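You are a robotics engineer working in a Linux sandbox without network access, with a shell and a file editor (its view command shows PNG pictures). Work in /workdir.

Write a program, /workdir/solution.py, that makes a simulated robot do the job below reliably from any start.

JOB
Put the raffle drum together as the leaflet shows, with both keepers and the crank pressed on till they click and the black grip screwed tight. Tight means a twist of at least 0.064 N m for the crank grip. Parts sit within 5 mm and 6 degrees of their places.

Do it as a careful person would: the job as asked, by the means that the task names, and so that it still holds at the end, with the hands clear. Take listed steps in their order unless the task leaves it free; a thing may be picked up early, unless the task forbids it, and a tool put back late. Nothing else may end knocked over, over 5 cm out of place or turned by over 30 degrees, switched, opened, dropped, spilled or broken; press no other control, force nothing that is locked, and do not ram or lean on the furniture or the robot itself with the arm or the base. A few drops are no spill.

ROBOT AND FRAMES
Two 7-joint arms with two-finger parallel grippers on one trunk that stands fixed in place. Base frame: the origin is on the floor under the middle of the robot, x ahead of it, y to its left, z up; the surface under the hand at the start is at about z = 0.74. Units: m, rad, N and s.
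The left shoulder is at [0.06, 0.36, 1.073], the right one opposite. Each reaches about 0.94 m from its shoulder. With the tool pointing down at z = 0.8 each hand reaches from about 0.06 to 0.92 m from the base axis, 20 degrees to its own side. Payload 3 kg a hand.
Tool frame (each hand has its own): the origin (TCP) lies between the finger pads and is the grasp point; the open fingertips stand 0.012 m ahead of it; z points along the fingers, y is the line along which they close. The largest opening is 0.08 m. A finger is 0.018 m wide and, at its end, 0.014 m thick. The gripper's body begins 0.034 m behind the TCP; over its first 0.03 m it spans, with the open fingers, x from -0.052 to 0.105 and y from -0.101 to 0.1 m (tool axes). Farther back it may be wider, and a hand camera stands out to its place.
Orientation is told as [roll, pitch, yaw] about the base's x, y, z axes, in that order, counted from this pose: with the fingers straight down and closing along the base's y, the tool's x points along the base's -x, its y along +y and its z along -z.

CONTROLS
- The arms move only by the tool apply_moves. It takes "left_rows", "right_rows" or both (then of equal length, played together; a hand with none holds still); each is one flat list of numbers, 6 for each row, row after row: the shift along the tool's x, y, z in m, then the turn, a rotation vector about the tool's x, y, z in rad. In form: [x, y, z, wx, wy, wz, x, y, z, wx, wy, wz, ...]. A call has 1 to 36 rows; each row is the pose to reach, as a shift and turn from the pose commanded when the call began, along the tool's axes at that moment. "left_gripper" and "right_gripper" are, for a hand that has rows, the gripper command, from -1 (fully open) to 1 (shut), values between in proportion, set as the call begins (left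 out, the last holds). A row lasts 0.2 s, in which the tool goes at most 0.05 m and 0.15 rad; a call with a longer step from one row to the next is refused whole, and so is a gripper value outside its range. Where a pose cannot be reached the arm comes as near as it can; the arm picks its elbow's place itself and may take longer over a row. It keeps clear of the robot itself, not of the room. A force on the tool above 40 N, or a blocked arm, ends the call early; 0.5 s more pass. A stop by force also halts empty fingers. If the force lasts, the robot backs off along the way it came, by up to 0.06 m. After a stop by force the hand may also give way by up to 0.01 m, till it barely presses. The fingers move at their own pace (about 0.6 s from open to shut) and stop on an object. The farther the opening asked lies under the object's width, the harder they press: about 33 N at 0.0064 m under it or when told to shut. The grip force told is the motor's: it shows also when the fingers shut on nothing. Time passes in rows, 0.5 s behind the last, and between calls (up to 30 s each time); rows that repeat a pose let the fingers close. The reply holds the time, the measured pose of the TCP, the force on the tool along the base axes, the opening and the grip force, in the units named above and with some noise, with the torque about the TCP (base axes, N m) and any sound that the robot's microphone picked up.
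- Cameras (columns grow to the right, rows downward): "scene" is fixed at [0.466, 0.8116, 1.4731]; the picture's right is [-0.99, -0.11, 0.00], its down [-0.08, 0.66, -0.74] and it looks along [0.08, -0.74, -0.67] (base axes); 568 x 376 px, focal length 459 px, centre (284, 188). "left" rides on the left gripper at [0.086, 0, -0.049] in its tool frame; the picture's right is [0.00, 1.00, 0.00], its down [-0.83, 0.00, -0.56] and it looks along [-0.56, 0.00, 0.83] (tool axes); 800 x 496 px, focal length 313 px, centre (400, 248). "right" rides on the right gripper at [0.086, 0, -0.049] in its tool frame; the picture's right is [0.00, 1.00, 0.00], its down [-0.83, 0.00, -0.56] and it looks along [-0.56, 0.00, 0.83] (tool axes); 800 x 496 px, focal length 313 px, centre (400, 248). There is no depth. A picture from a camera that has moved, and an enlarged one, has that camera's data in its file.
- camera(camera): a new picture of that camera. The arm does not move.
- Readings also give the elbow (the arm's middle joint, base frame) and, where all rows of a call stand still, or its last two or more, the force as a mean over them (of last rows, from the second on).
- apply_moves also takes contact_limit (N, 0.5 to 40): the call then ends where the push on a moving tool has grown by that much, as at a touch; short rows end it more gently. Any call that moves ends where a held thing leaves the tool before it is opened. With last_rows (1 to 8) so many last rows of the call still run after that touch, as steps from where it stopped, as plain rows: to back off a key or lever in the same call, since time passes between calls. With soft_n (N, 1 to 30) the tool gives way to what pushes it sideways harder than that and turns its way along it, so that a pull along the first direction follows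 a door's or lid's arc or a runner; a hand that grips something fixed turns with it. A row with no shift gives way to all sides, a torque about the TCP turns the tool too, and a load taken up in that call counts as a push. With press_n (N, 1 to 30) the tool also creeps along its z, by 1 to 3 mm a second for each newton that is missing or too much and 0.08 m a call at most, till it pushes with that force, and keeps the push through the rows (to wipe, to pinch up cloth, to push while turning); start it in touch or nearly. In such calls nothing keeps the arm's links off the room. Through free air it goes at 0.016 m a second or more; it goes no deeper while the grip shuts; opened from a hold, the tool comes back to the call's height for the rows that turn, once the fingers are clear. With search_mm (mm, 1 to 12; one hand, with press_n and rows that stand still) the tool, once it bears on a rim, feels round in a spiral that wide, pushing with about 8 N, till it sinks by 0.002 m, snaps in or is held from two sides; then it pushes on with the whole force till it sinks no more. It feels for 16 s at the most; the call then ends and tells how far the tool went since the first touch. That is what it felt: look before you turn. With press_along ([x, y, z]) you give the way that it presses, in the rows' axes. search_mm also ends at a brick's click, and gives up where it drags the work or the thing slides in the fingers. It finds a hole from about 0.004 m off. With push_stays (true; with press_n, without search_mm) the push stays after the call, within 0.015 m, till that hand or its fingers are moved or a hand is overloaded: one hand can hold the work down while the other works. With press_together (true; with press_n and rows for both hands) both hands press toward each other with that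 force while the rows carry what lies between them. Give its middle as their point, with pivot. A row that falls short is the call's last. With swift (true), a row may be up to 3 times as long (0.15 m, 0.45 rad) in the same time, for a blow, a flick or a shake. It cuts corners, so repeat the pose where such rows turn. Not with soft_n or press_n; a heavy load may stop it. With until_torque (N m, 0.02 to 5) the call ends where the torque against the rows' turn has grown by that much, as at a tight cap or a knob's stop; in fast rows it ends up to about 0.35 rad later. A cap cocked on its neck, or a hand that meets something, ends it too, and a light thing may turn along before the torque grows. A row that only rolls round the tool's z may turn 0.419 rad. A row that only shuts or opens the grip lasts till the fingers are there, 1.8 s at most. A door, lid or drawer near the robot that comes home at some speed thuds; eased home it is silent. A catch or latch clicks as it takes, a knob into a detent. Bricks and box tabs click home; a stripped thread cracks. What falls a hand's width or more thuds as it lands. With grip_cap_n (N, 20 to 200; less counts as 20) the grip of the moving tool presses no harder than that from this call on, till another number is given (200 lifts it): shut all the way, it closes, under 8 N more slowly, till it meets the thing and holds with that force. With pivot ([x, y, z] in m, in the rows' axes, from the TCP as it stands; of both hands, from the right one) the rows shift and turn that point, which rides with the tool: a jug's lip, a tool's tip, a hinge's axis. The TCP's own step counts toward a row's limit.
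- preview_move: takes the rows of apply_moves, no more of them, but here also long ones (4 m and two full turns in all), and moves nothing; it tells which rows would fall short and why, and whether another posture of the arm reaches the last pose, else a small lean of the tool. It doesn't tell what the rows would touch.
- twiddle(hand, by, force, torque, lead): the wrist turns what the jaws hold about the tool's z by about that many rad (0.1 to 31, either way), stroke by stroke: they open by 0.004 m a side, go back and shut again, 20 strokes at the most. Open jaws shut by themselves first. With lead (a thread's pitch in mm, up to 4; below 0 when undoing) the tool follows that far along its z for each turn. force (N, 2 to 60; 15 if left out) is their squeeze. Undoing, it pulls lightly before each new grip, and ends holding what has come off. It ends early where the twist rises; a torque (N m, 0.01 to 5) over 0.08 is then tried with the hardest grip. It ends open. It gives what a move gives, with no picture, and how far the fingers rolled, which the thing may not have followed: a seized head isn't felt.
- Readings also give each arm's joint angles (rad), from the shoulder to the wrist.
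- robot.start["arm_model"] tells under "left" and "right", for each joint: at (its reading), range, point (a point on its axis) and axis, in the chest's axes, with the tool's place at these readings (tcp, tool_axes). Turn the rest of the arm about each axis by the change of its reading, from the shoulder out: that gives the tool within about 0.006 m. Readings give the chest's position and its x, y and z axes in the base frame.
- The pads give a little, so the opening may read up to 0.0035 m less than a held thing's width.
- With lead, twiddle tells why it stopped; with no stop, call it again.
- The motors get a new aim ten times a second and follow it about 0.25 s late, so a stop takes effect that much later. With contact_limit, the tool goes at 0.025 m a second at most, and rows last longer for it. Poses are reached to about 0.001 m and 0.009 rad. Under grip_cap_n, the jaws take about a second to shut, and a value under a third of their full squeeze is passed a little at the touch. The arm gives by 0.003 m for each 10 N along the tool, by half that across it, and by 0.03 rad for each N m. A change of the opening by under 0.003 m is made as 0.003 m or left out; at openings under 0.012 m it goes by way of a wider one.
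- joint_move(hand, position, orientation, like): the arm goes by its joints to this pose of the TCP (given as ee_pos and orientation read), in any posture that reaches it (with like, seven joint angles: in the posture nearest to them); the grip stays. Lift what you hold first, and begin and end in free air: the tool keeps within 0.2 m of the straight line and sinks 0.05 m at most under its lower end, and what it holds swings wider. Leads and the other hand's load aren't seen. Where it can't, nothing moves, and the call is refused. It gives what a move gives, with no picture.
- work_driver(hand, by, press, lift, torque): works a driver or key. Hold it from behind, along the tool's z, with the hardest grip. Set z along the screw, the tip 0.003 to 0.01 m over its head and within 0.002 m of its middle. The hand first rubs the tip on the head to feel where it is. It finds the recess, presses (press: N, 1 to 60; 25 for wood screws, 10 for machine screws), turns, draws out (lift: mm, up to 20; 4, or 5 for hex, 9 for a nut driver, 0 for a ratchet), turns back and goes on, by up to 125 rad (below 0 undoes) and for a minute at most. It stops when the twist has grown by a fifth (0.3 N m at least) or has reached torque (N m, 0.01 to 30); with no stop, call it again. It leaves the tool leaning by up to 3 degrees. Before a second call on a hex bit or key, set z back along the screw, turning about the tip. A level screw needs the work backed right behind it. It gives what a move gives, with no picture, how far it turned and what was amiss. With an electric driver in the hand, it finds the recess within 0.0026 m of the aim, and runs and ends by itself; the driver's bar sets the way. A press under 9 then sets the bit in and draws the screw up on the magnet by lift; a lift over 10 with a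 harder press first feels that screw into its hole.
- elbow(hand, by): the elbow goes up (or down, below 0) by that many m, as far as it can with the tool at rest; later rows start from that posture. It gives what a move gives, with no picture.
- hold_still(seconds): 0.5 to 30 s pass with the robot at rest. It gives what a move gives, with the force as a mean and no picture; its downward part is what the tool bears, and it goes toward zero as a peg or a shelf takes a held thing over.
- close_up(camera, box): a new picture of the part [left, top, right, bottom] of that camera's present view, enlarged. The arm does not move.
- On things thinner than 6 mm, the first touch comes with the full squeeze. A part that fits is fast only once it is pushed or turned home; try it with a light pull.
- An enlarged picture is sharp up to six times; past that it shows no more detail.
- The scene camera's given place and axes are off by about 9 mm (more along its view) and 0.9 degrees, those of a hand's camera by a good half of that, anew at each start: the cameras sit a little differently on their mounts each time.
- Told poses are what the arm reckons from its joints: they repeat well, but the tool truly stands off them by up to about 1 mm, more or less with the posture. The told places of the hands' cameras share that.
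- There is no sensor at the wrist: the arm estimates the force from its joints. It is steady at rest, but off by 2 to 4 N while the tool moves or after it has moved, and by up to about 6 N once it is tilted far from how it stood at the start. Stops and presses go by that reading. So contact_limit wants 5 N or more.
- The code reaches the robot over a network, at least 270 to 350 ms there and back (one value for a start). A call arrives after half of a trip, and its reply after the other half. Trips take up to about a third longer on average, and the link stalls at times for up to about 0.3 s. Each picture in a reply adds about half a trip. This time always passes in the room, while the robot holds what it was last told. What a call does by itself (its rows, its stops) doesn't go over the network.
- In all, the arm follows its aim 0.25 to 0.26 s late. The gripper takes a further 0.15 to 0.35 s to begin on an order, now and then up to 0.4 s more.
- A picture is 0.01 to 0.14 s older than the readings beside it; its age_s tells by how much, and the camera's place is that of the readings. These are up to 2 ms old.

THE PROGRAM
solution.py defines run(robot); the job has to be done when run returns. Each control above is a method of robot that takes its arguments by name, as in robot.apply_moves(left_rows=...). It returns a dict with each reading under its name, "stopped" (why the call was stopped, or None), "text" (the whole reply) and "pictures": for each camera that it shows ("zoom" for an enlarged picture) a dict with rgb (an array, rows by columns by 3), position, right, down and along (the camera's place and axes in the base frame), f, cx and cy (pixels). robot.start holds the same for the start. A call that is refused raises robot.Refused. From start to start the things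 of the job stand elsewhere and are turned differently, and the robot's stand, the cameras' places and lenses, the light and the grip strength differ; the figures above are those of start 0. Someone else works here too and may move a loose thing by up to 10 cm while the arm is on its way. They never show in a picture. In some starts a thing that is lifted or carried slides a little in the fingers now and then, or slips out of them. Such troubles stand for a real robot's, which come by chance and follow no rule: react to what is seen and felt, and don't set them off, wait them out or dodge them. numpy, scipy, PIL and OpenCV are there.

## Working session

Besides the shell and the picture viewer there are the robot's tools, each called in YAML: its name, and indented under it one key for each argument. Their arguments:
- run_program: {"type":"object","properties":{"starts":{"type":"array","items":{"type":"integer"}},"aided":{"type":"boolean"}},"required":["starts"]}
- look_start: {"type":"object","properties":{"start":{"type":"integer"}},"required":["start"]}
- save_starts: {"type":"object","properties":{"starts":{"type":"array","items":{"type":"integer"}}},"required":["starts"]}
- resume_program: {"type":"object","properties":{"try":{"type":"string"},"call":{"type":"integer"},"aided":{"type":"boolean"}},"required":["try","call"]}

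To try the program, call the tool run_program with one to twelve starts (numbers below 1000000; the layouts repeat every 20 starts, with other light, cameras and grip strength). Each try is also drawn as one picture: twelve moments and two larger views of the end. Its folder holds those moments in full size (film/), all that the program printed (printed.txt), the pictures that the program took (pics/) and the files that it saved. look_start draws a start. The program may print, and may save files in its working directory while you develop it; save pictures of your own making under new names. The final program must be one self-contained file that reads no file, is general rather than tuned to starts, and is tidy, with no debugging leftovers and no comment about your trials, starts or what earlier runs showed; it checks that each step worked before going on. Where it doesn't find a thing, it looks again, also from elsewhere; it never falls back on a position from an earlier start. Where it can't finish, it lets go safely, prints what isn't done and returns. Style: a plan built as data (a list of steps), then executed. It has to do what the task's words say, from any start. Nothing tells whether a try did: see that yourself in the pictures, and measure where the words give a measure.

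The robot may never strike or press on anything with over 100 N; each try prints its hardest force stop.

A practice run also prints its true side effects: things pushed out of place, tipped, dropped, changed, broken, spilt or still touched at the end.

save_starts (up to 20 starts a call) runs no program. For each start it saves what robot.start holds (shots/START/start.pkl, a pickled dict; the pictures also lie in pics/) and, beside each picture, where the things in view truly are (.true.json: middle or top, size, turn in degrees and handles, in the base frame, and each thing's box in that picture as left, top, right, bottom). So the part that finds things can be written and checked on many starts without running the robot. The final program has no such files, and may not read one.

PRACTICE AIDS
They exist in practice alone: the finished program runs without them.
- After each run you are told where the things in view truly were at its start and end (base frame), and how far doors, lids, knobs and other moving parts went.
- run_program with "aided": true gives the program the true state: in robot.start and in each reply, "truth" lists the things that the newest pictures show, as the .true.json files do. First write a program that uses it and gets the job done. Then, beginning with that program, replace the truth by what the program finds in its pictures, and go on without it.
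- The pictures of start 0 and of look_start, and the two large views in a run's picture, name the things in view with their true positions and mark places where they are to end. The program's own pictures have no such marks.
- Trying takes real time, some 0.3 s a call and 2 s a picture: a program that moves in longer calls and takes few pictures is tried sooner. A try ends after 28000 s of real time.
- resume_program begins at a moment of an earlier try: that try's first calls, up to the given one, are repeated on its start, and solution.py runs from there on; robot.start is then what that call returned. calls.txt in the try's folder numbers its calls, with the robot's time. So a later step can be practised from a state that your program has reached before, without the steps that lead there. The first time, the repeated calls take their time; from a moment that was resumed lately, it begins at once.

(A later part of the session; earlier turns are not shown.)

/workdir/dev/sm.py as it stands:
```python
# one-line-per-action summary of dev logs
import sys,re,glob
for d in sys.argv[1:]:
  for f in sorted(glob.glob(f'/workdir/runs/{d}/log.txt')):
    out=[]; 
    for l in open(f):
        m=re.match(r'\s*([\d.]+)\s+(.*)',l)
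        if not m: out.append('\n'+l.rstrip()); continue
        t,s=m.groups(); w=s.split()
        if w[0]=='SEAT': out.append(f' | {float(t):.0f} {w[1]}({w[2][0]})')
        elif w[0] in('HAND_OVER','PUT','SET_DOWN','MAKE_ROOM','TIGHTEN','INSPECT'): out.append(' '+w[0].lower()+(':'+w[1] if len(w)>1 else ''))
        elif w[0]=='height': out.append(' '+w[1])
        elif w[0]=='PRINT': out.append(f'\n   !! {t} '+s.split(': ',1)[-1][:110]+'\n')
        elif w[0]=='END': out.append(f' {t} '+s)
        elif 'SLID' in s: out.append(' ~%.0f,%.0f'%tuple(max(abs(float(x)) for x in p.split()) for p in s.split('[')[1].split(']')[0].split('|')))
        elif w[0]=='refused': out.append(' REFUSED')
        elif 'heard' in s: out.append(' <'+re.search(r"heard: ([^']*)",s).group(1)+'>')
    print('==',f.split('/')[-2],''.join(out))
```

run_program:
  starts: [64,65,67,68,69,70,73,74,75,76,77,78]

```text
start 64: the program ran to its end; ended at 694 s after 349 calls; force stops 0; side effects: none; picture: runs/027_start64/film.png
truly, at the start (base frame, m): raffle base middle [0.719, 0.033, 0.753], turned -41.0 degrees; forked post middle [0.739, -0.152, 0.746], turned -3.0 degrees; forked post middle [0.753, -0.233, 0.746], turned 7.0 degrees; ticket drum middle [0.731, 0.306, 0.795], turned -150.0 degrees; raffle sign middle [0.524, 0.086, 0.768], turned -118.0 degrees; brass keeper middle [0.51, 0.254, 0.748], turned 131.0 degrees; brass keeper middle [0.533, 0.199, 0.748], turned 59.0 degrees; drum crank middle [0.587, -0.215, 0.75], turned 100.0 degrees; crank grip middle [0.53, -0.171, 0.752], turned -58.0 degrees; sign rest middle [0.524, 0.086, 0.747], turned -118.0 degrees; number card middle [0.556, 0.501, 0.754], turned -92.0 degrees; number card middle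 [0.638, 0.501, 0.754], turned -89.0 degrees
truly, at the end (base frame, m): raffle base middle [0.713, 0.031, 0.753], turned -38.0 degrees; forked post middle [0.647, 0.096, 0.818], turned 142.0 degrees; forked post middle [0.792, -0.019, 0.819], turned 142.0 degrees; ticket drum middle [0.727, 0.033, 0.866], turned 52.0 degrees; raffle sign middle [0.677, -0.015, 0.78], turned 142.0 degrees; brass keeper middle [0.51, 0.254, 0.748], turned 131.0 degrees; brass keeper middle [0.647, 0.096, 0.887], turned 142.0 degrees; drum crank middle [0.587, -0.215, 0.75], turned 100.0 degrees; crank grip middle [0.53, -0.171, 0.752], turned -58.0 degrees; number card middle [0.556, 0.501, 0.754], turned -92.0 degrees; number card middle [0.556, 0.569, 0.754], turned -90.0 degrees
Setback while trying to lay the drum in the forks: the drum was held amiss and has been put down.
Setback while trying to press both keepers on till they click: the post isn't where it was.
Setback while trying to press both keepers on till they click: the post isn't where it was.
Setback while trying to press both keepers on till they click: the post isn't where it was.
Setback while trying to press both keepers on till they click: the post isn't where it was.
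Not done: press both keepers on till they click; see which side of the drum the hatch is on; press the crank on till it clicks; start the grip on the crank's stud; screw the grip tight; let the crank hang down; check the drum with the hands clear.

start 65: the program ran to its end; ended at 834 s after 449 calls; force stops 0; side effects: none; picture: runs/027_start65/film.png
truly, at the start (base frame, m): raffle base middle [0.58, -0.018, 0.753], turned 3.0 degrees; forked post middle [0.595, -0.195, 0.746], turned 13.0 degrees; forked post middle [0.639, -0.292, 0.746], turned -5.0 degrees; ticket drum middle [0.631, 0.237, 0.795], turned -157.0 degrees; raffle sign middle [0.399, 0.037, 0.768], turned -95.0 degrees; brass keeper middle [0.37, 0.317, 0.748], turned -32.0 degrees; brass keeper middle [0.389, 0.184, 0.748], turned 130.0 degrees; drum crank middle [0.438, -0.164, 0.75], turned 146.0 degrees; crank grip middle [0.453, -0.241, 0.752], turned -156.0 degrees; number card middle [0.488, 0.451, 0.754], turned -89.0 degrees; heading card middle [0.595, 0.485, 0.754], turned -89.0 degrees; card rest middle [0.529, 0.485, 0.746], turned -90.0 degrees; number card middle [0.406, 0.451, 0.754], turned -92.0 degrees; leaflet middle [0.877, 0.054, 0.873], turned -89.0 degrees; sign rest middle [0.399, 0.037, 0.747], turned -95.0 degrees; number card middle [0.488, 0.519, 0.754], turned -88.0 degrees
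truly, at the end (base frame, m): raffle base middle [0.578, 0.008, 0.753], turned 1.0 degrees; forked post middle [0.486, 0.017, 0.818], turned 1.0 degrees; forked post middle [0.671, 0.019, 0.819], turned 1.0 degrees; ticket drum middle [0.587, 0.018, 0.866], turned -89.0 degrees; raffle sign middle [0.579, -0.051, 0.78], turned -179.0 degrees; brass keeper middle [0.671, 0.019, 0.887], turned 0.0 degrees; brass keeper middle [0.486, 0.017, 0.887], turned 1.0 degrees; drum crank middle [0.438, -0.164, 0.75], turned 146.0 degrees; crank grip middle [0.453, -0.241, 0.752], turned -156.0 degrees; number card middle [0.406, 0.519, 0.754], turned -90.0 degrees; number card middle [0.406, 0.451, 0.754], turned -92.0 degrees; number card middle [0.488, 0.519, 0.754], turned -88.0 degrees; number card middle [0.488, 0.451, 0.754], turned -89.0 degrees; card rest middle [0.529, 0.485, 0.746], turned -90.0 degrees; heading card middle [0.595, 0.485, 0.754], turned -89.0 degrees
Setback while trying to stand both posts in the base: the post slipped out of the fingers.
Setback while trying to press the crank on till it clicks: the post isn't where it was.
Setback while trying to press the crank on till it clicks: the post isn't where it was.
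Setback while trying to press the crank on till it clicks: the post isn't where it was.
Setback while trying to press the crank on till it clicks: the post isn't where it was.
Not done: press the crank on till it clicks; start the grip on the crank's stud; screw the grip tight; let the crank hang down; check the drum with the hands clear.

start 67: the program ran to its end; ended at 1279 s after 692 calls; force stops 0; side effects: raffle crank is still touched; picture: runs/027_start67/film.png
truly, at the start (base frame, m): raffle base middle [0.578, 0.103, 0.753], turned 95.0 degrees; forked post middle [0.483, -0.075, 0.746], turned 3.0 degrees; forked post middle [0.657, -0.178, 0.746], turned 9.0 degrees; ticket drum middle [0.529, 0.368, 0.795], turned -163.0 degrees; raffle sign middle [0.431, 0.132, 0.768], turned -114.0 degrees; brass keeper middle [0.353, 0.136, 0.748], turned 63.0 degrees; brass keeper middle [0.436, 0.244, 0.748], turned 71.0 degrees; drum crank middle [0.343, -0.118, 0.75], turned 114.0 degrees; crank grip middle [0.379, 0.034, 0.752], turned -8.0 degrees; sign rest middle [0.431, 0.132, 0.747], turned -114.0 degrees; leaflet middle [0.801, 0.166, 0.873], turned -93.0 degrees; number card middle [0.438, 0.551, 0.754], turned -89.0 degrees; heading card middle [0.545, 0.585, 0.754], turned -89.0 degrees; card rest middle [0.479, 0.585, 0.746], turned -90.0 degrees; number card middle [0.438, 0.619, 0.754], turned -88.0 degrees
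truly, at the end (base frame, m): raffle base middle [0.543, 0.026, 0.753], turned 68.0 degrees; forked post middle [0.5, -0.056, 0.818], turned 68.0 degrees; forked post middle [0.568, 0.116, 0.818], turned 68.0 degrees; ticket drum middle [0.537, 0.038, 0.866], turned -22.0 degrees; raffle sign middle [0.597, 0.005, 0.78], turned -112.0 degrees; brass keeper middle [0.568, 0.116, 0.887], turned 68.0 degrees; brass keeper middle [0.5, -0.056, 0.887], turned -111.0 degrees; drum crank middle [0.389, 0.505, 1.111], turned 12.0 degrees; crank grip middle [0.379, 0.029, 0.752], turned -77.0 degrees; number card middle [0.356, 0.551, 0.754], turned -92.0 degrees; number card middle [0.438, 0.551, 0.754], turned -89.0 degrees; number card middle [0.356, 0.619, 0.754], turned -90.0 degrees; number card middle [0.438, 0.619, 0.754], turned -88.0 degrees; card rest middle [0.479, 0.585, 0.746], turned -90.0 degrees; heading card middle [0.545, 0.585, 0.754], turned -89.0 degrees
Setback while trying to press both keepers on till they click: the fingers didn't close squarely on the keeper.
Setback while trying to press both keepers on till they click: the keeper slipped out of the fingers.
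Setback while trying to press both keepers on till they click: found no way to bring the keeper to its place.
Setback while trying to press the crank on till it clicks: the post isn't where it was.
Setback while trying to press the crank on till it clicks: the post isn't where it was.
Setback while trying to press the crank on till it clicks: the post isn't where it was.
Setback while trying to press the crank on till it clicks: the post isn't where it was.
Setback while letting go: the crank isn't where it was.
Setback while letting go: the crank isn't where it was.
Not done: press the crank on till it clicks; start the grip on the crank's stud; screw the grip tight; let the crank hang down; check the drum with the hands clear.

start 68: the program ran to its end; ended at 188 s after 101 calls; force stops 0; side effects: none; picture: runs/027_start68/film.png
truly, at the start (base frame, m): raffle base middle [0.724, 0.052, 0.753], turned -34.0 degrees; forked post middle [0.724, -0.141, 0.746], turned -3.0 degrees; forked post middle [0.739, -0.241, 0.746], turned 1.0 degrees; ticket drum middle [0.721, 0.282, 0.795], turned -176.0 degrees; raffle sign middle [0.52, -0.017, 0.768], turned -97.0 degrees; brass keeper middle [0.556, 0.419, 0.748], turned 43.0 degrees; brass keeper middle [0.514, 0.238, 0.748], turned -107.0 degrees; drum crank middle [0.545, -0.179, 0.75], turned 85.0 degrees; crank grip middle [0.882, -0.293, 0.752], turned 39.0 degrees; sign rest middle [0.52, -0.017, 0.747], turned -97.0 degrees; number card middle [0.556, 0.501, 0.754], turned -92.0 degrees; number card middle [0.638, 0.501, 0.754], turned -89.0 degrees; card rest middle [0.679, 0.535, 0.746], turned -90.0 degrees; number card middle [0.556, 0.569, 0.754], turned -90.0 degrees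; number card middle [0.638, 0.569, 0.754], turned -88.0 degrees
truly, at the end (base frame, m): raffle base middle [0.724, 0.052, 0.753], turned -34.0 degrees; forked post middle [0.767, -0.184, 0.746], turned -4.0 degrees; forked post middle [0.739, -0.241, 0.746], turned 1.0 degrees; ticket drum middle [0.721, 0.282, 0.795], turned -176.0 degrees; raffle sign middle [0.52, -0.017, 0.768], turned -97.0 degrees; brass keeper middle [0.556, 0.419, 0.748], turned 43.0 degrees; brass keeper middle [0.514, 0.238, 0.748], turned -107.0 degrees; drum crank middle [0.545, -0.179, 0.75], turned 85.0 degrees; crank grip middle [0.882, -0.293, 0.752], turned 39.0 degrees; number card middle [0.556, 0.501, 0.754], turned -92.0 degrees; number card middle [0.556, 0.569, 0.754], turned -90.0 degrees
Setback while trying to stand both posts in the base: the fingers met something on the way to the post.
Setback while trying to stand both posts in the base: found no way to move the base.
Setback while trying to stand both posts in the base: found no way to move the base.
Setback while trying to stand both posts in the base: found no way to move the base.
Not done: stand both posts in the base; set the sign in its slot; lay the drum in the forks; press both keepers on till they click; see which side of the drum the hatch is on; press the crank on till it clicks; start the grip on the crank's stud; screw the grip tight; let the crank hang down; check the drum with the hands clear.

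start 69: the program ran to its end; ended at 685 s after 409 calls; force stops 0; side effects: none; picture: runs/027_start69/film.png
truly, at the start (base frame, m): raffle base middle [0.511, 0.103, 0.753], turned -70.0 degrees; forked post middle [0.56, -0.097, 0.746], turned -11.0 degrees; forked post middle [0.459, -0.2, 0.746], turned -2.0 degrees; ticket drum middle [0.536, 0.34, 0.795], turned 179.0 degrees; raffle sign middle [0.355, 0.107, 0.768], turned -87.0 degrees; brass keeper middle [0.398, 0.385, 0.748], turned -2.0 degrees; brass keeper middle [0.368, 0.249, 0.748], turned 166.0 degrees; drum crank middle [0.337, -0.044, 0.75], turned -179.0 degrees; crank grip middle [0.309, -0.144, 0.752], turned 116.0 degrees; sign rest middle [0.355, 0.107, 0.747], turned -87.0 degrees; leaflet middle [0.779, 0.015, 0.873], turned -97.0 degrees; number card middle [0.438, 0.551, 0.754], turned -89.0 degrees; number card middle [0.356, 0.551, 0.754], turned -92.0 degrees; card rest middle [0.479, 0.585, 0.746], turned -90.0 degrees; heading card middle [0.545, 0.585, 0.754], turned -89.0 degrees; number card middle [0.438, 0.619, 0.754], turned -88.0 degrees
truly, at the end (base frame, m): raffle base middle [0.511, 0.103, 0.753], turned -70.0 degrees; forked post middle [0.552, 0.02, 0.818], turned 110.0 degrees; forked post middle [0.489, 0.194, 0.818], turned 110.0 degrees; ticket drum middle [0.524, 0.098, 0.866], turned 20.0 degrees; raffle sign middle [0.457, 0.084, 0.78], turned -70.0 degrees; brass keeper middle [0.489, 0.193, 0.887], turned 110.0 degrees; brass keeper middle [0.552, 0.021, 0.887], turned -70.0 degrees; drum crank middle [0.337, -0.044, 0.75], turned -179.0 degrees; crank grip middle [0.309, -0.144, 0.752], turned 116.0 degrees;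 number card middle [0.356, 0.551, 0.754], turned -92.0 degrees; number card middle [0.438, 0.551, 0.754], turned -89.0 degrees; number card middle [0.356, 0.619, 0.754], turned -90.0 degrees; number card middle [0.438, 0.619, 0.754], turned -88.0 degrees; card rest middle [0.479, 0.585, 0.746], turned -90.0 degrees; heading card middle [0.545, 0.585, 0.754], turned -89.0 degrees
Setback while trying to press the crank on till it clicks: the post isn't where it was.
Setback while trying to press the crank on till it clicks: the post isn't where it was.
Setback while trying to press the crank on till it clicks: the post isn't where it was.
Setback while trying to press the crank on till it clicks: the post isn't where it was.
Not done: press the crank on till it clicks; start the grip on the crank's stud; screw the grip tight; let the crank hang down; check the drum with the hands clear.

start 70: the program ran to its end; ended at 619 s after 337 calls; force stops 0; side effects: none; picture: runs/027_start70/film.png
truly, at the start (base frame, m): raffle base middle [0.625, -0.046, 0.753], turned -82.0 degrees; forked post middle [0.681, -0.248, 0.746], turned -15.0 degrees; forked post middle [0.676, -0.349, 0.746], turned 7.0 degrees; ticket drum middle [0.638, 0.201, 0.795], turned -173.0 degrees; raffle sign middle [0.487, 0.024, 0.768], turned -80.0 degrees; brass keeper middle [0.472, 0.215, 0.748], turned 63.0 degrees; brass keeper middle [0.561, 0.313, 0.748], turned 65.0 degrees; drum crank middle [0.476, -0.274, 0.75], turned 41.0 degrees; crank grip middle [0.487, -0.369, 0.752], turned -103.0 degrees; sign rest middle [0.487, 0.024, 0.747], turned -80.0 degrees; number card middle [0.538, 0.401, 0.754], turned -89.0 degrees; number card middle [0.456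, 0.401, 0.754], turned -92.0 degrees; heading card middle [0.645, 0.435, 0.754], turned -89.0 degrees; card rest middle [0.579, 0.435, 0.746], turned -90.0 degrees; number card middle [0.538, 0.469, 0.754], turned -88.0 degrees; number card middle [0.456, 0.469, 0.754], turned -90.0 degrees
truly, at the end (base frame, m): raffle base middle [0.625, -0.046, 0.753], turned -82.0 degrees; forked post middle [0.623, 0.046, 0.818], turned 98.0 degrees; forked post middle [0.647, -0.136, 0.818], turned 98.0 degrees; ticket drum middle [0.636, -0.053, 0.866], turned 7.0 degrees; raffle sign middle [0.568, -0.054, 0.78], turned -82.0 degrees; brass keeper middle [0.623, 0.046, 0.887], turned 97.0 degrees; brass keeper middle [0.647, -0.136, 0.887], turned -82.0 degrees; drum crank middle [0.471, -0.185, 0.75], turned -179.0 degrees; crank grip middle [0.487, -0.369, 0.752], turned -103.0 degrees; number card middle [0.456, 0.469, 0.754], turned -90.0 degrees; number card middle [0.456, 0.401, 0.754], turned -92.0 degrees; number card middle [0.538, 0.469, 0.754], turned -88.0 degrees; number card middle [0.538, 0.401, 0.754], turned -89.0 degrees; card rest middle [0.579, 0.435, 0.746], turned -90.0 degrees
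Setback while trying to press the crank on till it clicks: the post isn't where it was.
Setback while trying to press the crank on till it clicks: the post isn't where it was.
Setback while trying to press the crank on till it clicks: the post isn't where it was.
Setback while trying to press the crank on till it clicks: the post isn't where it was.
Not done: press the crank on till it clicks; start the grip on the crank's stud; screw the grip tight; let the crank hang down; check the drum with the hands clear.

start 73: the program ran to its end; ended at 708 s after 375 calls; force stops 0; side effects: none; picture: runs/027_start73/film.png
truly, at the start (base frame, m): raffle base middle [0.571, 0.062, 0.753], turned -92.0 degrees; forked post middle [0.598, -0.12, 0.746], turned -11.0 degrees; forked post middle [0.632, -0.224, 0.746], turned 16.0 degrees; ticket drum middle [0.603, 0.28, 0.795], turned -174.0 degrees; raffle sign middle [0.435, 0.075, 0.768], turned -67.0 degrees; brass keeper middle [0.727, 0.057, 0.748], turned -54.0 degrees; brass keeper middle [0.426, 0.353, 0.748], turned 43.0 degrees; drum crank middle [0.423, -0.08, 0.75], turned -62.0 degrees; crank grip middle [0.5, -0.247, 0.752], turned -151.0 degrees; sign rest middle [0.435, 0.075, 0.747], turned -67.0 degrees; number card middle [0.456, 0.501, 0.754], turned -92.0 degrees; number card middle [0.538, 0.501, 0.754], turned -89.0 degrees; card rest middle [0.579, 0.535, 0.746], turned -90.0 degrees; number card middle [0.456, 0.569, 0.754], turned -90.0 degrees; number card middle [0.538, 0.569, 0.754], turned -88.0 degrees; heading card middle [0.645, 0.535, 0.754], turned -89.0 degrees
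truly, at the end (base frame, m): raffle base middle [0.571, 0.062, 0.753], turned -92.0 degrees; forked post middle [0.584, 0.154, 0.819], turned 88.0 degrees; forked post middle [0.578, -0.03, 0.818], turned 89.0 degrees; ticket drum middle [0.581, 0.053, 0.866], turned 178.0 degrees; raffle sign middle [0.513, 0.064, 0.78], turned -91.0 degrees; brass keeper middle [0.584, 0.154, 0.887], turned -92.0 degrees; brass keeper middle [0.578, -0.03, 0.887], turned -92.0 degrees; drum crank middle [0.676, -0.159, 0.75], turned 46.0 degrees; crank grip middle [0.497, -0.243, 0.752], turned 141.0 degrees; number card middle [0.456, 0.501, 0.754], turned -92.0 degrees; number card middle [0.456, 0.569, 0.754], turned -90.0 degrees; number card middle [0.538, 0.501, 0.754], turned -89.0 degrees; number card middle [0.538, 0.569, 0.754], turned -88.0 degrees; card rest middle [0.579, 0.535, 0.746], turned -90.0 degrees
Setback while trying to press the crank on till it clicks: the post isn't where it was.
Setback while trying to press the crank on till it clicks: the post isn't where it was.
Setback while trying to press the crank on till it clicks: the post isn't where it was.
Setback while trying to press the crank on till it clicks: the post isn't where it was.
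Not done: press the crank on till it clicks; start the grip on the crank's stud; screw the grip tight; let the crank hang down; check the drum with the hands clear.

start 74: the program ran to its end; ended at 560 s after 315 calls; force stops 0; side effects: none; picture: runs/027_start74/film.png
truly, at the start (base frame, m): raffle base middle [0.631, 0.12, 0.753], turned 21.0 degrees; forked post middle [0.698, -0.087, 0.746], turned 9.0 degrees; forked post middle [0.547, -0.202, 0.746], turned -6.0 degrees; ticket drum middle [0.664, 0.347, 0.795], turned 167.0 degrees; raffle sign middle [0.429, 0.194, 0.768], turned -89.0 degrees; brass keeper middle [0.476, 0.312, 0.748], turned 177.0 degrees; brass keeper middle [0.433, 0.065, 0.748], turned -157.0 degrees; drum crank middle [0.502, -0.107, 0.75], turned -165.0 degrees; crank grip middle [0.415, -0.219, 0.752], turned 179.0 degrees; sign rest middle [0.429, 0.194, 0.747], turned -89.0 degrees; number card middle [0.538, 0.551, 0.754], turned -89.0 degrees; number card middle [0.456, 0.551, 0.754], turned -92.0 degrees; heading card middle [0.645, 0.585, 0.754], turned -89.0 degrees; card rest middle [0.579, 0.585, 0.746], turned -90.0 degrees; number card middle [0.538, 0.619, 0.754], turned -88.0 degrees; number card middle [0.456, 0.619, 0.754], turned -90.0 degrees
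truly, at the end (base frame, m): raffle base middle [0.631, 0.12, 0.753], turned 21.0 degrees; forked post middle [0.714, 0.161, 0.818], turned 21.0 degrees; forked post middle [0.542, 0.096, 0.818], turned 21.0 degrees; ticket drum middle [0.636, 0.132, 0.866], turned -69.0 degrees; raffle sign middle [0.652, 0.065, 0.78], turned -160.0 degrees; brass keeper middle [0.542, 0.096, 0.887], turned 21.0 degrees; brass keeper middle [0.714, 0.161, 0.887], turned -159.0 degrees; drum crank middle [0.502, -0.107, 0.75], turned -165.0 degrees; crank grip middle [0.415, -0.223, 0.752], turned -112.0 degrees; number card middle [0.456, 0.551, 0.754], turned -92.0 degrees; number card middle [0.456, 0.619, 0.754], turned -90.0 degrees; number card middle [0.538, 0.551, 0.754], turned -89.0 degrees; number card middle [0.538, 0.619, 0.754], turned -88.0 degrees; card rest middle [0.579, 0.585, 0.746], turned -90.0 degrees
Setback while trying to press the crank on till it clicks: the post isn't where it was.
Setback while trying to press the crank on till it clicks: the post isn't where it was.
Setback while trying to press the crank on till it clicks: the post isn't where it was.
Setback while trying to press the crank on till it clicks: the post isn't where it was.
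Not done: press the crank on till it clicks; start the grip on the crank's stud; screw the grip tight; let the crank hang down; check the drum with the hands clear.

start 75: the program ran to its end; ended at 602 s after 345 calls; force stops 0; side effects: none; picture: runs/027_start75/film.png
truly, at the start (base frame, m): raffle base middle [0.679, 0.019, 0.753], turned 165.0 degrees; forked post middle [0.74, -0.147, 0.746], turned -2.0 degrees; forked post middle [0.778, -0.281, 0.746], turned 19.0 degrees; ticket drum middle [0.619, 0.261, 0.795], turned 168.0 degrees; raffle sign middle [0.484, -0.08, 0.768], turned -109.0 degrees; brass keeper middle [0.452, 0.04, 0.748], turned -141.0 degrees; brass keeper middle [0.442, 0.198, 0.748], turned -97.0 degrees; drum crank middle [0.617, -0.299, 0.75], turned 39.0 degrees; crank grip middle [0.555, -0.161, 0.752], turned -153.0 degrees; sign rest middle [0.484, -0.08, 0.747], turned -109.0 degrees; number card middle [0.588, 0.451, 0.754], turned -89.0 degrees; number card middle [0.506, 0.451, 0.754], turned -92.0 degrees; card rest middle [0.629, 0.485, 0.746], turned -90.0 degrees; heading card middle [0.695, 0.485, 0.754], turned -89.0 degrees; number card middle [0.588, 0.519, 0.754], turned -88.0 degrees; number card middle [0.506, 0.519, 0.754], turned -90.0 degrees
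truly, at the end (base frame, m): raffle base middle [0.679, 0.019, 0.753], turned 165.0 degrees; forked post middle [0.587, 0.032, 0.818], turned 165.0 degrees; forked post middle [0.765, -0.014, 0.818], turned 165.0 degrees; ticket drum middle [0.668, 0.011, 0.866], turned 76.0 degrees; raffle sign middle [0.693, 0.075, 0.78], turned -15.0 degrees; brass keeper middle [0.587, 0.032, 0.887], turned -14.0 degrees; brass keeper middle [0.765, -0.014, 0.887], turned -15.0 degrees; drum crank middle [0.617, -0.299, 0.75], turned 39.0 degrees; crank grip middle [0.555, -0.161, 0.752], turned -153.0 degrees; number card middle [0.506, 0.519, 0.754], turned -90.0 degrees; number card middle [0.506, 0.451, 0.754], turned -92.0 degrees; number card middle [0.588, 0.519, 0.754], turned -88.0 degrees; number card middle [0.588, 0.451, 0.754], turned -89.0 degrees
Setback while trying to press the crank on till it clicks: the post isn't where it was.
Setback while trying to press the crank on till it clicks: the post isn't where it was.
Setback while trying to press the crank on till it clicks: the post isn't where it was.
Setback while trying to press the crank on till it clicks: the post isn't where it was.
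Not done: press the crank on till it clicks; start the grip on the crank's stud; screw the grip tight; let the crank hang down; check the drum with the hands clear.

start 76: the program ran to its end; ended at 663 s after 370 calls; force stops 0; side effects: none; picture: runs/027_start76/film.png
truly, at the start (base frame, m): raffle base middle [0.557, -0.016, 0.753], turned -65.0 degrees; forked post middle [0.532, -0.207, 0.746], turned 1.0 degrees; forked post middle [0.578, -0.31, 0.746], turned 10.0 degrees; ticket drum middle [0.451, 0.221, 0.795], turned 179.0 degrees; raffle sign middle [0.36, -0.052, 0.768], turned -93.0 degrees; brass keeper middle [0.384, 0.341, 0.748], turned -170.0 degrees; brass keeper middle [0.385, 0.061, 0.748], turned -119.0 degrees; drum crank middle [0.374, -0.235, 0.75], turned -17.0 degrees; crank grip middle [0.374, -0.151, 0.752], turned -167.0 degrees; leaflet middle [0.816, -0.013, 0.873], turned -95.0 degrees; heading card middle [0.545, 0.485, 0.754], turned -89.0 degrees; card rest middle [0.479, 0.485, 0.746], turned -90.0 degrees; sign rest middle [0.36, -0.052, 0.747], turned -93.0 degrees
truly, at the end (base frame, m): raffle base middle [0.557, -0.016, 0.753], turned -65.0 degrees; forked post middle [0.605, -0.095, 0.818], turned 115.0 degrees; forked post middle [0.528, 0.072, 0.818], turned 115.0 degrees; ticket drum middle [0.57, -0.02, 0.866], turned 25.0 degrees; raffle sign middle [0.505, -0.04, 0.78], turned -65.0 degrees; brass keeper middle [0.528, 0.072, 0.887], turned -65.0 degrees; brass keeper middle [0.605, -0.095, 0.887], turned -65.0 degrees; drum crank middle [0.374, -0.235, 0.75], turned -17.0 degrees; crank grip middle [0.374, -0.151, 0.752], turned -167.0 degrees; number card middle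 [0.356, 0.519, 0.754], turned -90.0 degrees; number card middle [0.356, 0.451, 0.754], turned -92.0 degrees; number card middle [0.438, 0.519, 0.754], turned -88.0 degrees; number card middle [0.438, 0.451, 0.754], turned -89.0 degrees; card rest middle [0.479, 0.485, 0.746], turned -90.0 degrees; heading card middle [0.545, 0.485, 0.754], turned -89.0 degrees
Setback while trying to stand both posts in the base: the left arm was stopped: stopped in row 5 (left hand): the held thing left the tool; the commanded pose is now the measured one.
Setback while trying to find the parts: the post slipped out of the fingers.
Setback while trying to press the crank on till it clicks: the post isn't where it was.
Setback while trying to press the crank on till it clicks: the post isn't where it was.
Setback while trying to press the crank on till it clicks: the post isn't where it was.
Setback while trying to press the crank on till it clicks: the post isn't where it was.
Not done: press the crank on till it clicks; start the grip on the crank's stud; screw the grip tight; let the crank hang down; check the drum with the hands clear.

start 77: the program ran to its end; ended at 623 s after 346 calls; force stops 0; side effects: none; picture: runs/027_start77/film.png
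truly, at the start (base frame, m): raffle base middle [0.524, 0.119, 0.753], turned -85.0 degrees; forked post middle [0.553, -0.063, 0.746], turned 4.0 degrees; forked post middle [0.531, -0.159, 0.746], turned 12.0 degrees; ticket drum middle [0.575, 0.406, 0.795], turned 179.0 degrees; raffle sign middle [0.333, 0.194, 0.768], turned -82.0 degrees; brass keeper middle [0.309, 0.433, 0.748], turned 167.0 degrees; brass keeper middle [0.404, 0.308, 0.748], turned -98.0 degrees; drum crank middle [0.303, 0.036, 0.75], turned -84.0 degrees; crank grip middle [0.388, -0.006, 0.752], turned 44.0 degrees; number card middle [0.438, 0.601, 0.754], turned -89.0 degrees; sign rest middle [0.333, 0.194, 0.747], turned -82.0 degrees; number card middle [0.356, 0.601, 0.754], turned -92.0 degrees; leaflet middle [0.785, 0.081, 0.873], turned -84.0 degrees; heading card middle [0.545, 0.635, 0.754], turned -89.0 degrees; card rest middle [0.479, 0.635, 0.746], turned -90.0 degrees; number card middle [0.438, 0.669, 0.754], turned -88.0 degrees
truly, at the end (base frame, m): raffle base middle [0.524, 0.119, 0.753], turned -85.0 degrees; forked post middle [0.542, 0.029, 0.818], turned -85.0 degrees; forked post middle [0.525, 0.212, 0.818], turned 95.0 degrees; ticket drum middle [0.535, 0.112, 0.866], turned -175.0 degrees; raffle sign middle [0.466, 0.114, 0.78], turned -85.0 degrees; brass keeper middle [0.525, 0.212, 0.887], turned -85.0 degrees; brass keeper middle [0.542, 0.029, 0.887], turned -85.0 degrees; drum crank middle [0.592, -0.1, 0.75], turned 90.0 degrees; crank grip middle [0.388, -0.006, 0.752], turned 44.0 degrees; number card middle [0.356, 0.601, 0.754], turned -92.0 degrees; number card middle [0.438, 0.601, 0.754], turned -89.0 degrees; number card middle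 [0.356, 0.669, 0.754], turned -90.0 degrees; number card middle [0.438, 0.669, 0.754], turned -88.0 degrees; card rest middle [0.479, 0.635, 0.746], turned -90.0 degrees; heading card middle [0.545, 0.635, 0.754], turned -89.0 degrees
Setback while trying to press the crank on till it clicks: the post isn't where it was.
Setback while trying to press the crank on till it clicks: the post isn't where it was.
Setback while trying to press the crank on till it clicks: the post isn't where it was.
Setback while trying to press the crank on till it clicks: the post isn't where it was.
Not done: press the crank on till it clicks; start the grip on the crank's stud; screw the grip tight; let the crank hang down; check the drum with the hands clear.

start 78: the program ran to its end; ended at 733 s after 408 calls; force stops 0; side effects: none; picture: runs/027_start78/film.png
truly, at the start (base frame, m): raffle base middle [0.506, 0.145, 0.753], turned -87.0 degrees; forked post middle [0.523, -0.042, 0.746], turned 11.0 degrees; forked post middle [0.612, -0.161, 0.746], turned 7.0 degrees; ticket drum middle [0.579, 0.385, 0.795], turned -169.0 degrees; raffle sign middle [0.369, 0.14, 0.768], turned -86.0 degrees; brass keeper middle [0.377, 0.374, 0.748], turned 172.0 degrees; brass keeper middle [0.675, 0.188, 0.748], turned -19.0 degrees; drum crank middle [0.423, -0.139, 0.75], turned -110.0 degrees; crank grip middle [0.367, 0.01, 0.752], turned -148.0 degrees; sign rest middle [0.369, 0.14, 0.747], turned -86.0 degrees; leaflet middle [0.854, 0.025, 0.873], turned -94.0 degrees; number card middle [0.406, 0.601, 0.754], turned -92.0 degrees; number card middle [0.488, 0.601, 0.754], turned -89.0 degrees; card rest middle [0.529, 0.635, 0.746], turned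 -90.0 degrees; number card middle [0.406, 0.669, 0.754], turned -90.0 degrees; number card middle [0.488, 0.669, 0.754], turned -88.0 degrees
truly, at the end (base frame, m): raffle base middle [0.506, 0.145, 0.753], turned -87.0 degrees; forked post middle [0.521, 0.053, 0.819], turned -87.0 degrees; forked post middle [0.512, 0.238, 0.818], turned 93.0 degrees; ticket drum middle [0.516, 0.138, 0.866], turned 3.0 degrees; raffle sign middle [0.448, 0.143, 0.78], turned -87.0 degrees; brass keeper middle [0.512, 0.238, 0.887], turned -87.0 degrees; brass keeper middle [0.521, 0.052, 0.887], turned -88.0 degrees; drum crank middle [0.579, -0.076, 0.75], turned 135.0 degrees; crank grip middle [0.367, 0.01, 0.752], turned -148.0 degrees; number card middle [0.406, 0.601, 0.754], turned -92.0 degrees; number card middle [0.488, 0.601, 0.754], turned -89.0 degrees; number card middle [0.406, 0.669, 0.754], turned -90.0 degrees; number card middle [0.488, 0.669, 0.754], turned -88.0 degrees; card rest middle [0.529, 0.635, 0.746], turned -90.0 degrees
Setback while trying to set the sign in its slot: the sign slipped out of the fingers.
Setback while trying to press the crank on till it clicks: the post isn't where it was.
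Setback while trying to press the crank on till it clicks: the post isn't where it was.
Setback while trying to press the crank on till it clicks: the post isn't where it was.
Setback while trying to press the crank on till it clicks: the post isn't where it was.
Not done: press the crank on till it clicks; start the grip on the crank's stud; screw the grip tight; let the crank hang down; check the drum with the hands clear.
```

```bash
cd /workdir; python3 dev/sm.py '027_*' | grep -v "^$" | grep -v "post isn't where" | cut -c1-420; for s in 64 65 69 75; do grep -m1 -B8 "post isn't" runs/027_start$s/log.txt | cut -c1-200; done
```

```text
== 027_start64  hand_over:post | 104 post(l) ~1,0 68.9 27.0 -0.1 hand_over:post ~2,1 | 182 post(l) 69.2 27.0 -0.3 | 225 sign(r) ~1,1 59.4 17.0 0.6 | 266 drum(l) ~6,58 | 271 drum(l) ~3,23 hand_over:drum ~2,2 ~3,2 set_down:left
   !! 358.1 the drum was held amiss and has been put down.
 | 442 drum(l) ~2,21 | 450 drum(l) 124.3 43.5 0.8 | 500 keeper(l) 59.8 18.6 1.6 <snap> make_room:keeper
 make_room:keeper
 make_room:keeper
 make_room:keeper
   !! 693.7 press both keepers on till they click; see which side of the drum the hatch is on; press the crank on till it 
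 693.7 END real 795 cpu 115 views 82
== 027_start65  hand_over:post ~1,0 | 98 post(l) 70.3 27.6 0.8 hand_over:post <thud>
   !! 146.6 the post slipped out of the fingers.
 make_room:post hand_over:post ~1,0 | 322 post(l) ~1,0 68.7 27.8 0.2 hand_over:sign hand_over:sign ~1,2 | 440 sign(r) ~1,1 58.4 16.1 9.9 8.0 9.8 1.5 | 498 drum(l) 125.8 43.4 0.5 | 551 keeper(r) ~1,0 59.9 19.0 0.8 <snap> | 607 keeper(l) 62.2 19.0 0.6 <snap> make_room:crank
 make_room:crank
 make_room:crank
 make_room:crank
   !! 834.2 press the crank on till it clicks; start the grip on the crank's stud; screw the grip tight; let the crank han
 834.2 END real 866 cpu 82 views 106
== 027_start67  hand_over:post ~4,0 | 102 post(l) 68.8 27.4 -0.2 hand_over:post | 179 post(l) ~1,0 69.1 27.1 0.3 make_room:sign | 274 sign(l) ~1,0 59.0 17.0 8.2 10.0 1.8 | 320 drum(l) ~0,4 119.5 43.1 0.3
   !! 361.6 the fingers didn't close squarely on the keeper.
 | 458 keeper(l) 60.3 19.1 0.8 <snap> | 512 keeper(l) <thud>
   !! 518.0 the keeper slipped out of the fingers.
 make_room:keeper make_room:keeper make_room:keeper make_room:keeper make_room:keeper
   !! 880.5 found no way to bring the keeper to its place.
 make_room:keeper | 988 keeper(l) ~1,1 59.3 19.0 1.0 <snap> | 1036 crank(l)
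 | 1086 crank(l)
 | 1130 crank(l)
 | 1175 crank(l)
 put:crank ~7,41 hand_over:crank REFUSED REFUSED
   !! 1245.5 the crank isn't where it was.
 hand_over:crank
   !! 1263.6 the crank isn't where it was.
 REFUSED
   !! 1278.7 press the crank on till it clicks; start the grip on the crank's stud; screw the grip tight; let the crank han
 1278.7 END real 1321 cpu 164 views 169
== 027_start68 
   !! 60.1 the fingers met something on the way to the post.
 make_room:post
   !! 124.0 found no way to move the base.
 make_room:post
   !! 157.5 found no way to move the base.
 make_room:post
   !! 188.1 found no way to move the base.
   !! 188.1 stand both posts in the base; set the sign in its slot; lay the drum in the forks; press both keepers on till 
 188.1 END real 237 cpu 45 views 33
== 027_start69  hand_over:post | 104 post(l) 68.9 27.0 -0.5 hand_over:post | 181 post(l) ~1,3 68.7 27.1 19.0 18.8 19.2 18.9 18.9 18.9 18.6 18.8 18.9 18.9 18.7 18.6 18.9 18.4 18.8 18.8 18.9 18.9 18.3 18.5 18.8 18.9 18.7 18.9 1.9 | 316 sign(r) 59.2 16.9 0.7 | 362 drum(l) ~0,1 123.7 ~0,4 | 375 drum(l) 125.5 43.0 1.1 | 423 keeper(r) ~2,0 58.3 18.3 1.5 <snap> | 480 keeper(l) 60.4 19.0 0.9 <snap> make_room:crank
 make_room:crank
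 make_room:crank
 make_room:crank
   !! 685.3 press the crank on till it clicks; start the grip on the crank's stud; screw the grip tight; let the crank han
 685.3 END real 737 cpu 58 views 78
== 027_start70  hand_over:post ~1,0 | 101 post(l) 70.3 27.1 -0.1 hand_over:post ~1,0 | 176 post(l) 68.1 26.7 -0.6 | 221 sign(r) 58.1 17.3 8.7 0.4 | 267 drum(l) ~1,1 124.9 43.1 0.2 | 311 keeper(l) 61.0 18.6 0.7 <snap> | 359 keeper(l) 61.2 19.1 1.2 <snap> | 446 crank(r)
 | 484 crank(r)
 | 522 crank(r)
 | 561 crank(r)
 put:crank ~1,1
   !! 619.2 press the crank on till it clicks; start the grip on the crank's stud; screw the grip tight; let the crank han
 619.2 END real 681 cpu 59 views 67
== 027_start73  put:keeper ~0,1 hand_over:post REFUSED ~0,0 | 142 post(l) ~1,0 69.3 27.2 -1.1 hand_over:post | 223 post(l) ~1,0 69.0 27.3 -0.1 | 260 sign(l) 59.1 17.1 0.4 | 303 drum(l) REFUSED REFUSED 124.5 ~1,1 43.8 1.0 put:keeper ~1,2 | 397 keeper(l) ~0,2 60.1 19.4 1.4 <snap> | 445 keeper(l) ~0,2 61.2 19.0 1.9 <snap> | 534 crank(r)
 | 572 crank(r)
 | 613 crank(r)
 | 655 crank(r)
 put:crank ~0,0
   !! 708.2 press the crank on till it clicks; start the grip on the crank's stud; screw the grip tight; let the crank han
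 708.2 END real 782 cpu 63 views 73
== 027_start74  hand_over:post ~1,0 | 101 post(l) 69.7 27.1 -0.3 hand_over:post ~1,0 | 178 post(l) 68.2 26.8 -1.0 | 216 sign(l) 58.9 17.1 0.2 | 254 drum(l) ~0,1 123.2 42.9 0.1 | 302 keeper(l) 61.0 18.9 1.1 <snap> | 351 keeper(l) 61.4 18.9 1.0 <snap> make_room:crank
 make_room:crank
 make_room:crank
 make_room:crank
   !! 560.2 press the crank on till it clicks; start the grip on the crank's stud; screw the grip tight; let the crank han
 560.2 END real 621 cpu 57 views 76
== 027_start75  hand_over:post | 101 post(l) ~0,1 68.4 27.0 0.3 hand_over:post ~1,0 | 179 post(l) 69.5 26.8 0.7 | 217 sign(l) ~1,1 59.9 16.6 9.1 9.6 8.9 8.2 8.3 9.4 2.2 | 282 drum(l) ~0,4 121.1 42.6 1.0 | 330 keeper(l) 59.8 18.9 1.1 <snap> | 385 keeper(r) ~3,2 57.9 19.0 10.0 10.1 -0.1 <snap> make_room:crank
 make_room:crank
 make_room:crank
 make_room:crank
   !! 601.4 press the crank on till it clicks; start the grip on the crank's stud; screw the grip tight; let the crank han
 601.4 END real 644 cpu 60 views 76
== 027_start76 
   !! 70.8 the left arm was stopped: stopped in row 5 (left hand): the held thing left the tool; the commanded pose is no
   !! 74.1 the post slipped out of the fingers.
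 hand_over:post | 196 post(r) 68.6 27.0 0.6 hand_over:post | 269 post(l) ~0,0 70.6 27.3 0.3 | 310 sign(l) 58.3 16.5 0.7 | 353 drum(r) ~1,4 119.1 43.4 0.6 | 398 keeper(r) 60.2 18.8 0.9 <snap> | 454 keeper(l) 60.2 19.3 2.8 <snap> make_room:crank
 make_room:crank
 make_room:crank
 make_room:crank
   !! 663.2 press the crank on till it clicks; start the grip on the crank's stud; screw the grip tight; let the crank han
 663.2 END real 709 cpu 75 views 90
== 027_start77  hand_over:post | 102 post(l) 69.4 27.1 0.0 hand_over:post | 176 post(r) ~2,0 66.9 26.8 -0.4 | 214 sign(r) ~1,0 60.0 17.1 0.9 | 261 drum(l) REFUSED REFUSED ~0,1 124.7 42.8 0.0 | 308 keeper(l) ~1,2 60.5 19.3 1.5 <snap> | 362 keeper(l) 60.9 18.6 1.2 <snap> | 448 crank(r)
 | 491 crank(r)
 | 530 crank(r)
 | 571 crank(r)
 put:crank
   !! 623.0 press the crank on till it clicks; start the grip on the crank's stud; screw the grip tight; let the crank han
 623.0 END real 700 cpu 64 views 67
== 027_start78  hand_over:post | 97 post(r) 69.6 26.8 -0.2 hand_over:post | 165 post(l) ~1,0 69.6 27.1 0.4
   !! 206.8 the sign slipped out of the fingers.
 | 358 sign(r) 58.7 16.8 0.2 | 402 drum(l) REFUSED ~0,3 121.1 42.7 0.2 | 447 keeper(l) ~1,1 61.9 18.9 2.4 <snap> | 495 keeper(l) REFUSED 60.4 18.8 1.3 <snap> | 575 crank(r)
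 | 614 crank(r)
 | 649 crank(r)
 | 684 crank(r)
 put:crank ~1,4
   !! 732.9 press the crank on till it clicks; start the grip on the crank's stud; screw the grip tight; let the crank han
 732.9 END real 811 cpu 94 views 93
 529.3     sight base [53] 1.00/0.04 [0.0 -0.8 0.1 | 0.0 0.0 -0.6] 
 529.3     sight post [53] 1.00/0.19 [0.1 -0.4 0.1 | -0.0 0.1 0.2] seat[0.2 -0.2 0.4 | -0.1 0.4 -0.2]
 529.3     sight keeper [53] 0.99/1.00 [-0.0 -0.0 -0.3 | 0.5 0.5 0.5] seat[-0.0 -0.0 -0.3 | 0.5 0.5 0.5]
 529.3   MAKE_ROOM keeper
 536.6    TAKE post right g[] c-8.4 at[0.646, 0.096, 0.767]
 538.4     . r jaws [-0.2 -0.0 -0.1 | -0.2 0.3 0.2] F [-1.5, 0.3, 2.2] w74.6   
 545.3     sight base [54] 0.00/0.00 [0.0 0.0 0.0 | 0.0 0.0 0.0] 
 545.3     sight post [54] 0.00/0.00 [-0.2 0.2 -0.4 | 0.1 -0.4 0.2] seat[0.0 0.0 0.0 | 0.0 0.0 0.0]
 545.3  PRINT Setback while trying to press both keepers on till they click: the post isn't where it was.
 676.4   sight keeper [71, 73, 75, 77] 0.81/1.00 [1.4 -0.0 -0.4 | -0.0 -1.1 -1.2] seat[0.1 -0.2 -0.4 | 0.0 -0.5 -0.2]
 676.4   sight keeper [71, 73, 75, 77] 0.95/1.00 [0.0 -0.3 -0.4 | -0.1 -0.1 0.8] seat[-0.1 -0.2 -0.5 | 0.1 0.1 -0.1]
 676.4  MOUNT crank
 676.4   MAKE_ROOM crank
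 676.4    TAKE post right g[] c-28.6 at[0.484, 0.018, 0.768]
 683.5     . r jaws [-0.3 -0.4 0.0 | -0.2 0.1 -0.2] F [1.7, 1.3, -0.2] w75.3   
 690.6     sight base [78] 0.00/0.00 [0.0 0.0 0.0 | 0.0 0.0 0.0] 
 690.6     sight post [78] 0.00/0.00 [0.2 -0.7 -0.2 | -0.1 -0.1 -0.9] seat[0.0 0.0 0.0 | 0.0 0.0 0.0]
 690.6  PRINT Setback while trying to press the crank on till it clicks: the post isn't where it was.
 543.1   sight keeper [43, 45, 47, 49] 0.85/0.88 [0.8 -0.5 0.2 | -0.7 3.1 -1.3] seat[1.0 -0.4 0.4 | -0.2 1.1 -0.8]
 543.1   sight keeper [43, 45, 47, 49] 0.85/1.00 [-0.2 0.1 0.7 | 0.1 0.9 -0.7] seat[-0.0 -0.1 0.2 | 0.2 0.9 -0.1]
 543.1  MOUNT crank
 543.1   MAKE_ROOM crank
 543.1    TAKE post left g[] c-3.5 at[0.551, 0.021, 0.767]
 550.2     . l jaws [0.2 -0.3 -0.0 | 0.2 0.2 0.1] F [-0.1, 0.3, -0.3] w75.3   
 555.7     sight base [50] 0.00/0.00 [0.0 0.0 0.0 | 0.0 0.0 0.0] 
 555.7     sight post [50] 0.00/0.00 [1.3 -1.0 -0.2 | 0.1 0.3 -0.5] seat[0.0 0.0 0.0 | 0.0 0.0 0.0]
 555.7  PRINT Setback while trying to press the crank on till it clicks: the post isn't where it was.
 453.0   sight keeper [41, 43, 45, 47] 0.80/1.00 [-0.9 -0.1 0.1 | -0.2 1.1 -0.2] seat[-0.6 -0.1 0.1 | -0.2 0.4 0.2]
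 453.0   sight keeper [41, 43, 45, 47] 0.93/1.00 [-0.5 0.5 0.7 | 0.2 0.1 -0.3] seat[-0.2 0.5 0.6 | 0.2 0.4 -0.3]
 453.0  MOUNT crank
 453.0   MAKE_ROOM crank
 453.0    TAKE post left g[] c-8.6 at[0.585, 0.033, 0.767]
 460.6     . l jaws [-0.0 -0.5 0.1 | 0.2 0.1 0.1] F [-0.6, 0.9, -0.9] w75.3   
 465.8     sight base [48] 0.00/0.00 [0.0 0.2 -0.0 | 0.0 0.0 0.3] 
 465.8     sight post [48] 0.00/0.03 [-0.6 -0.1 -0.3 | -0.1 -0.7 0.2] seat[-0.1 0.2 0.0 | -0.1 -0.5 -0.0]
 465.8  PRINT Setback while trying to press the crank on till it clicks: the post isn't where it was.
```

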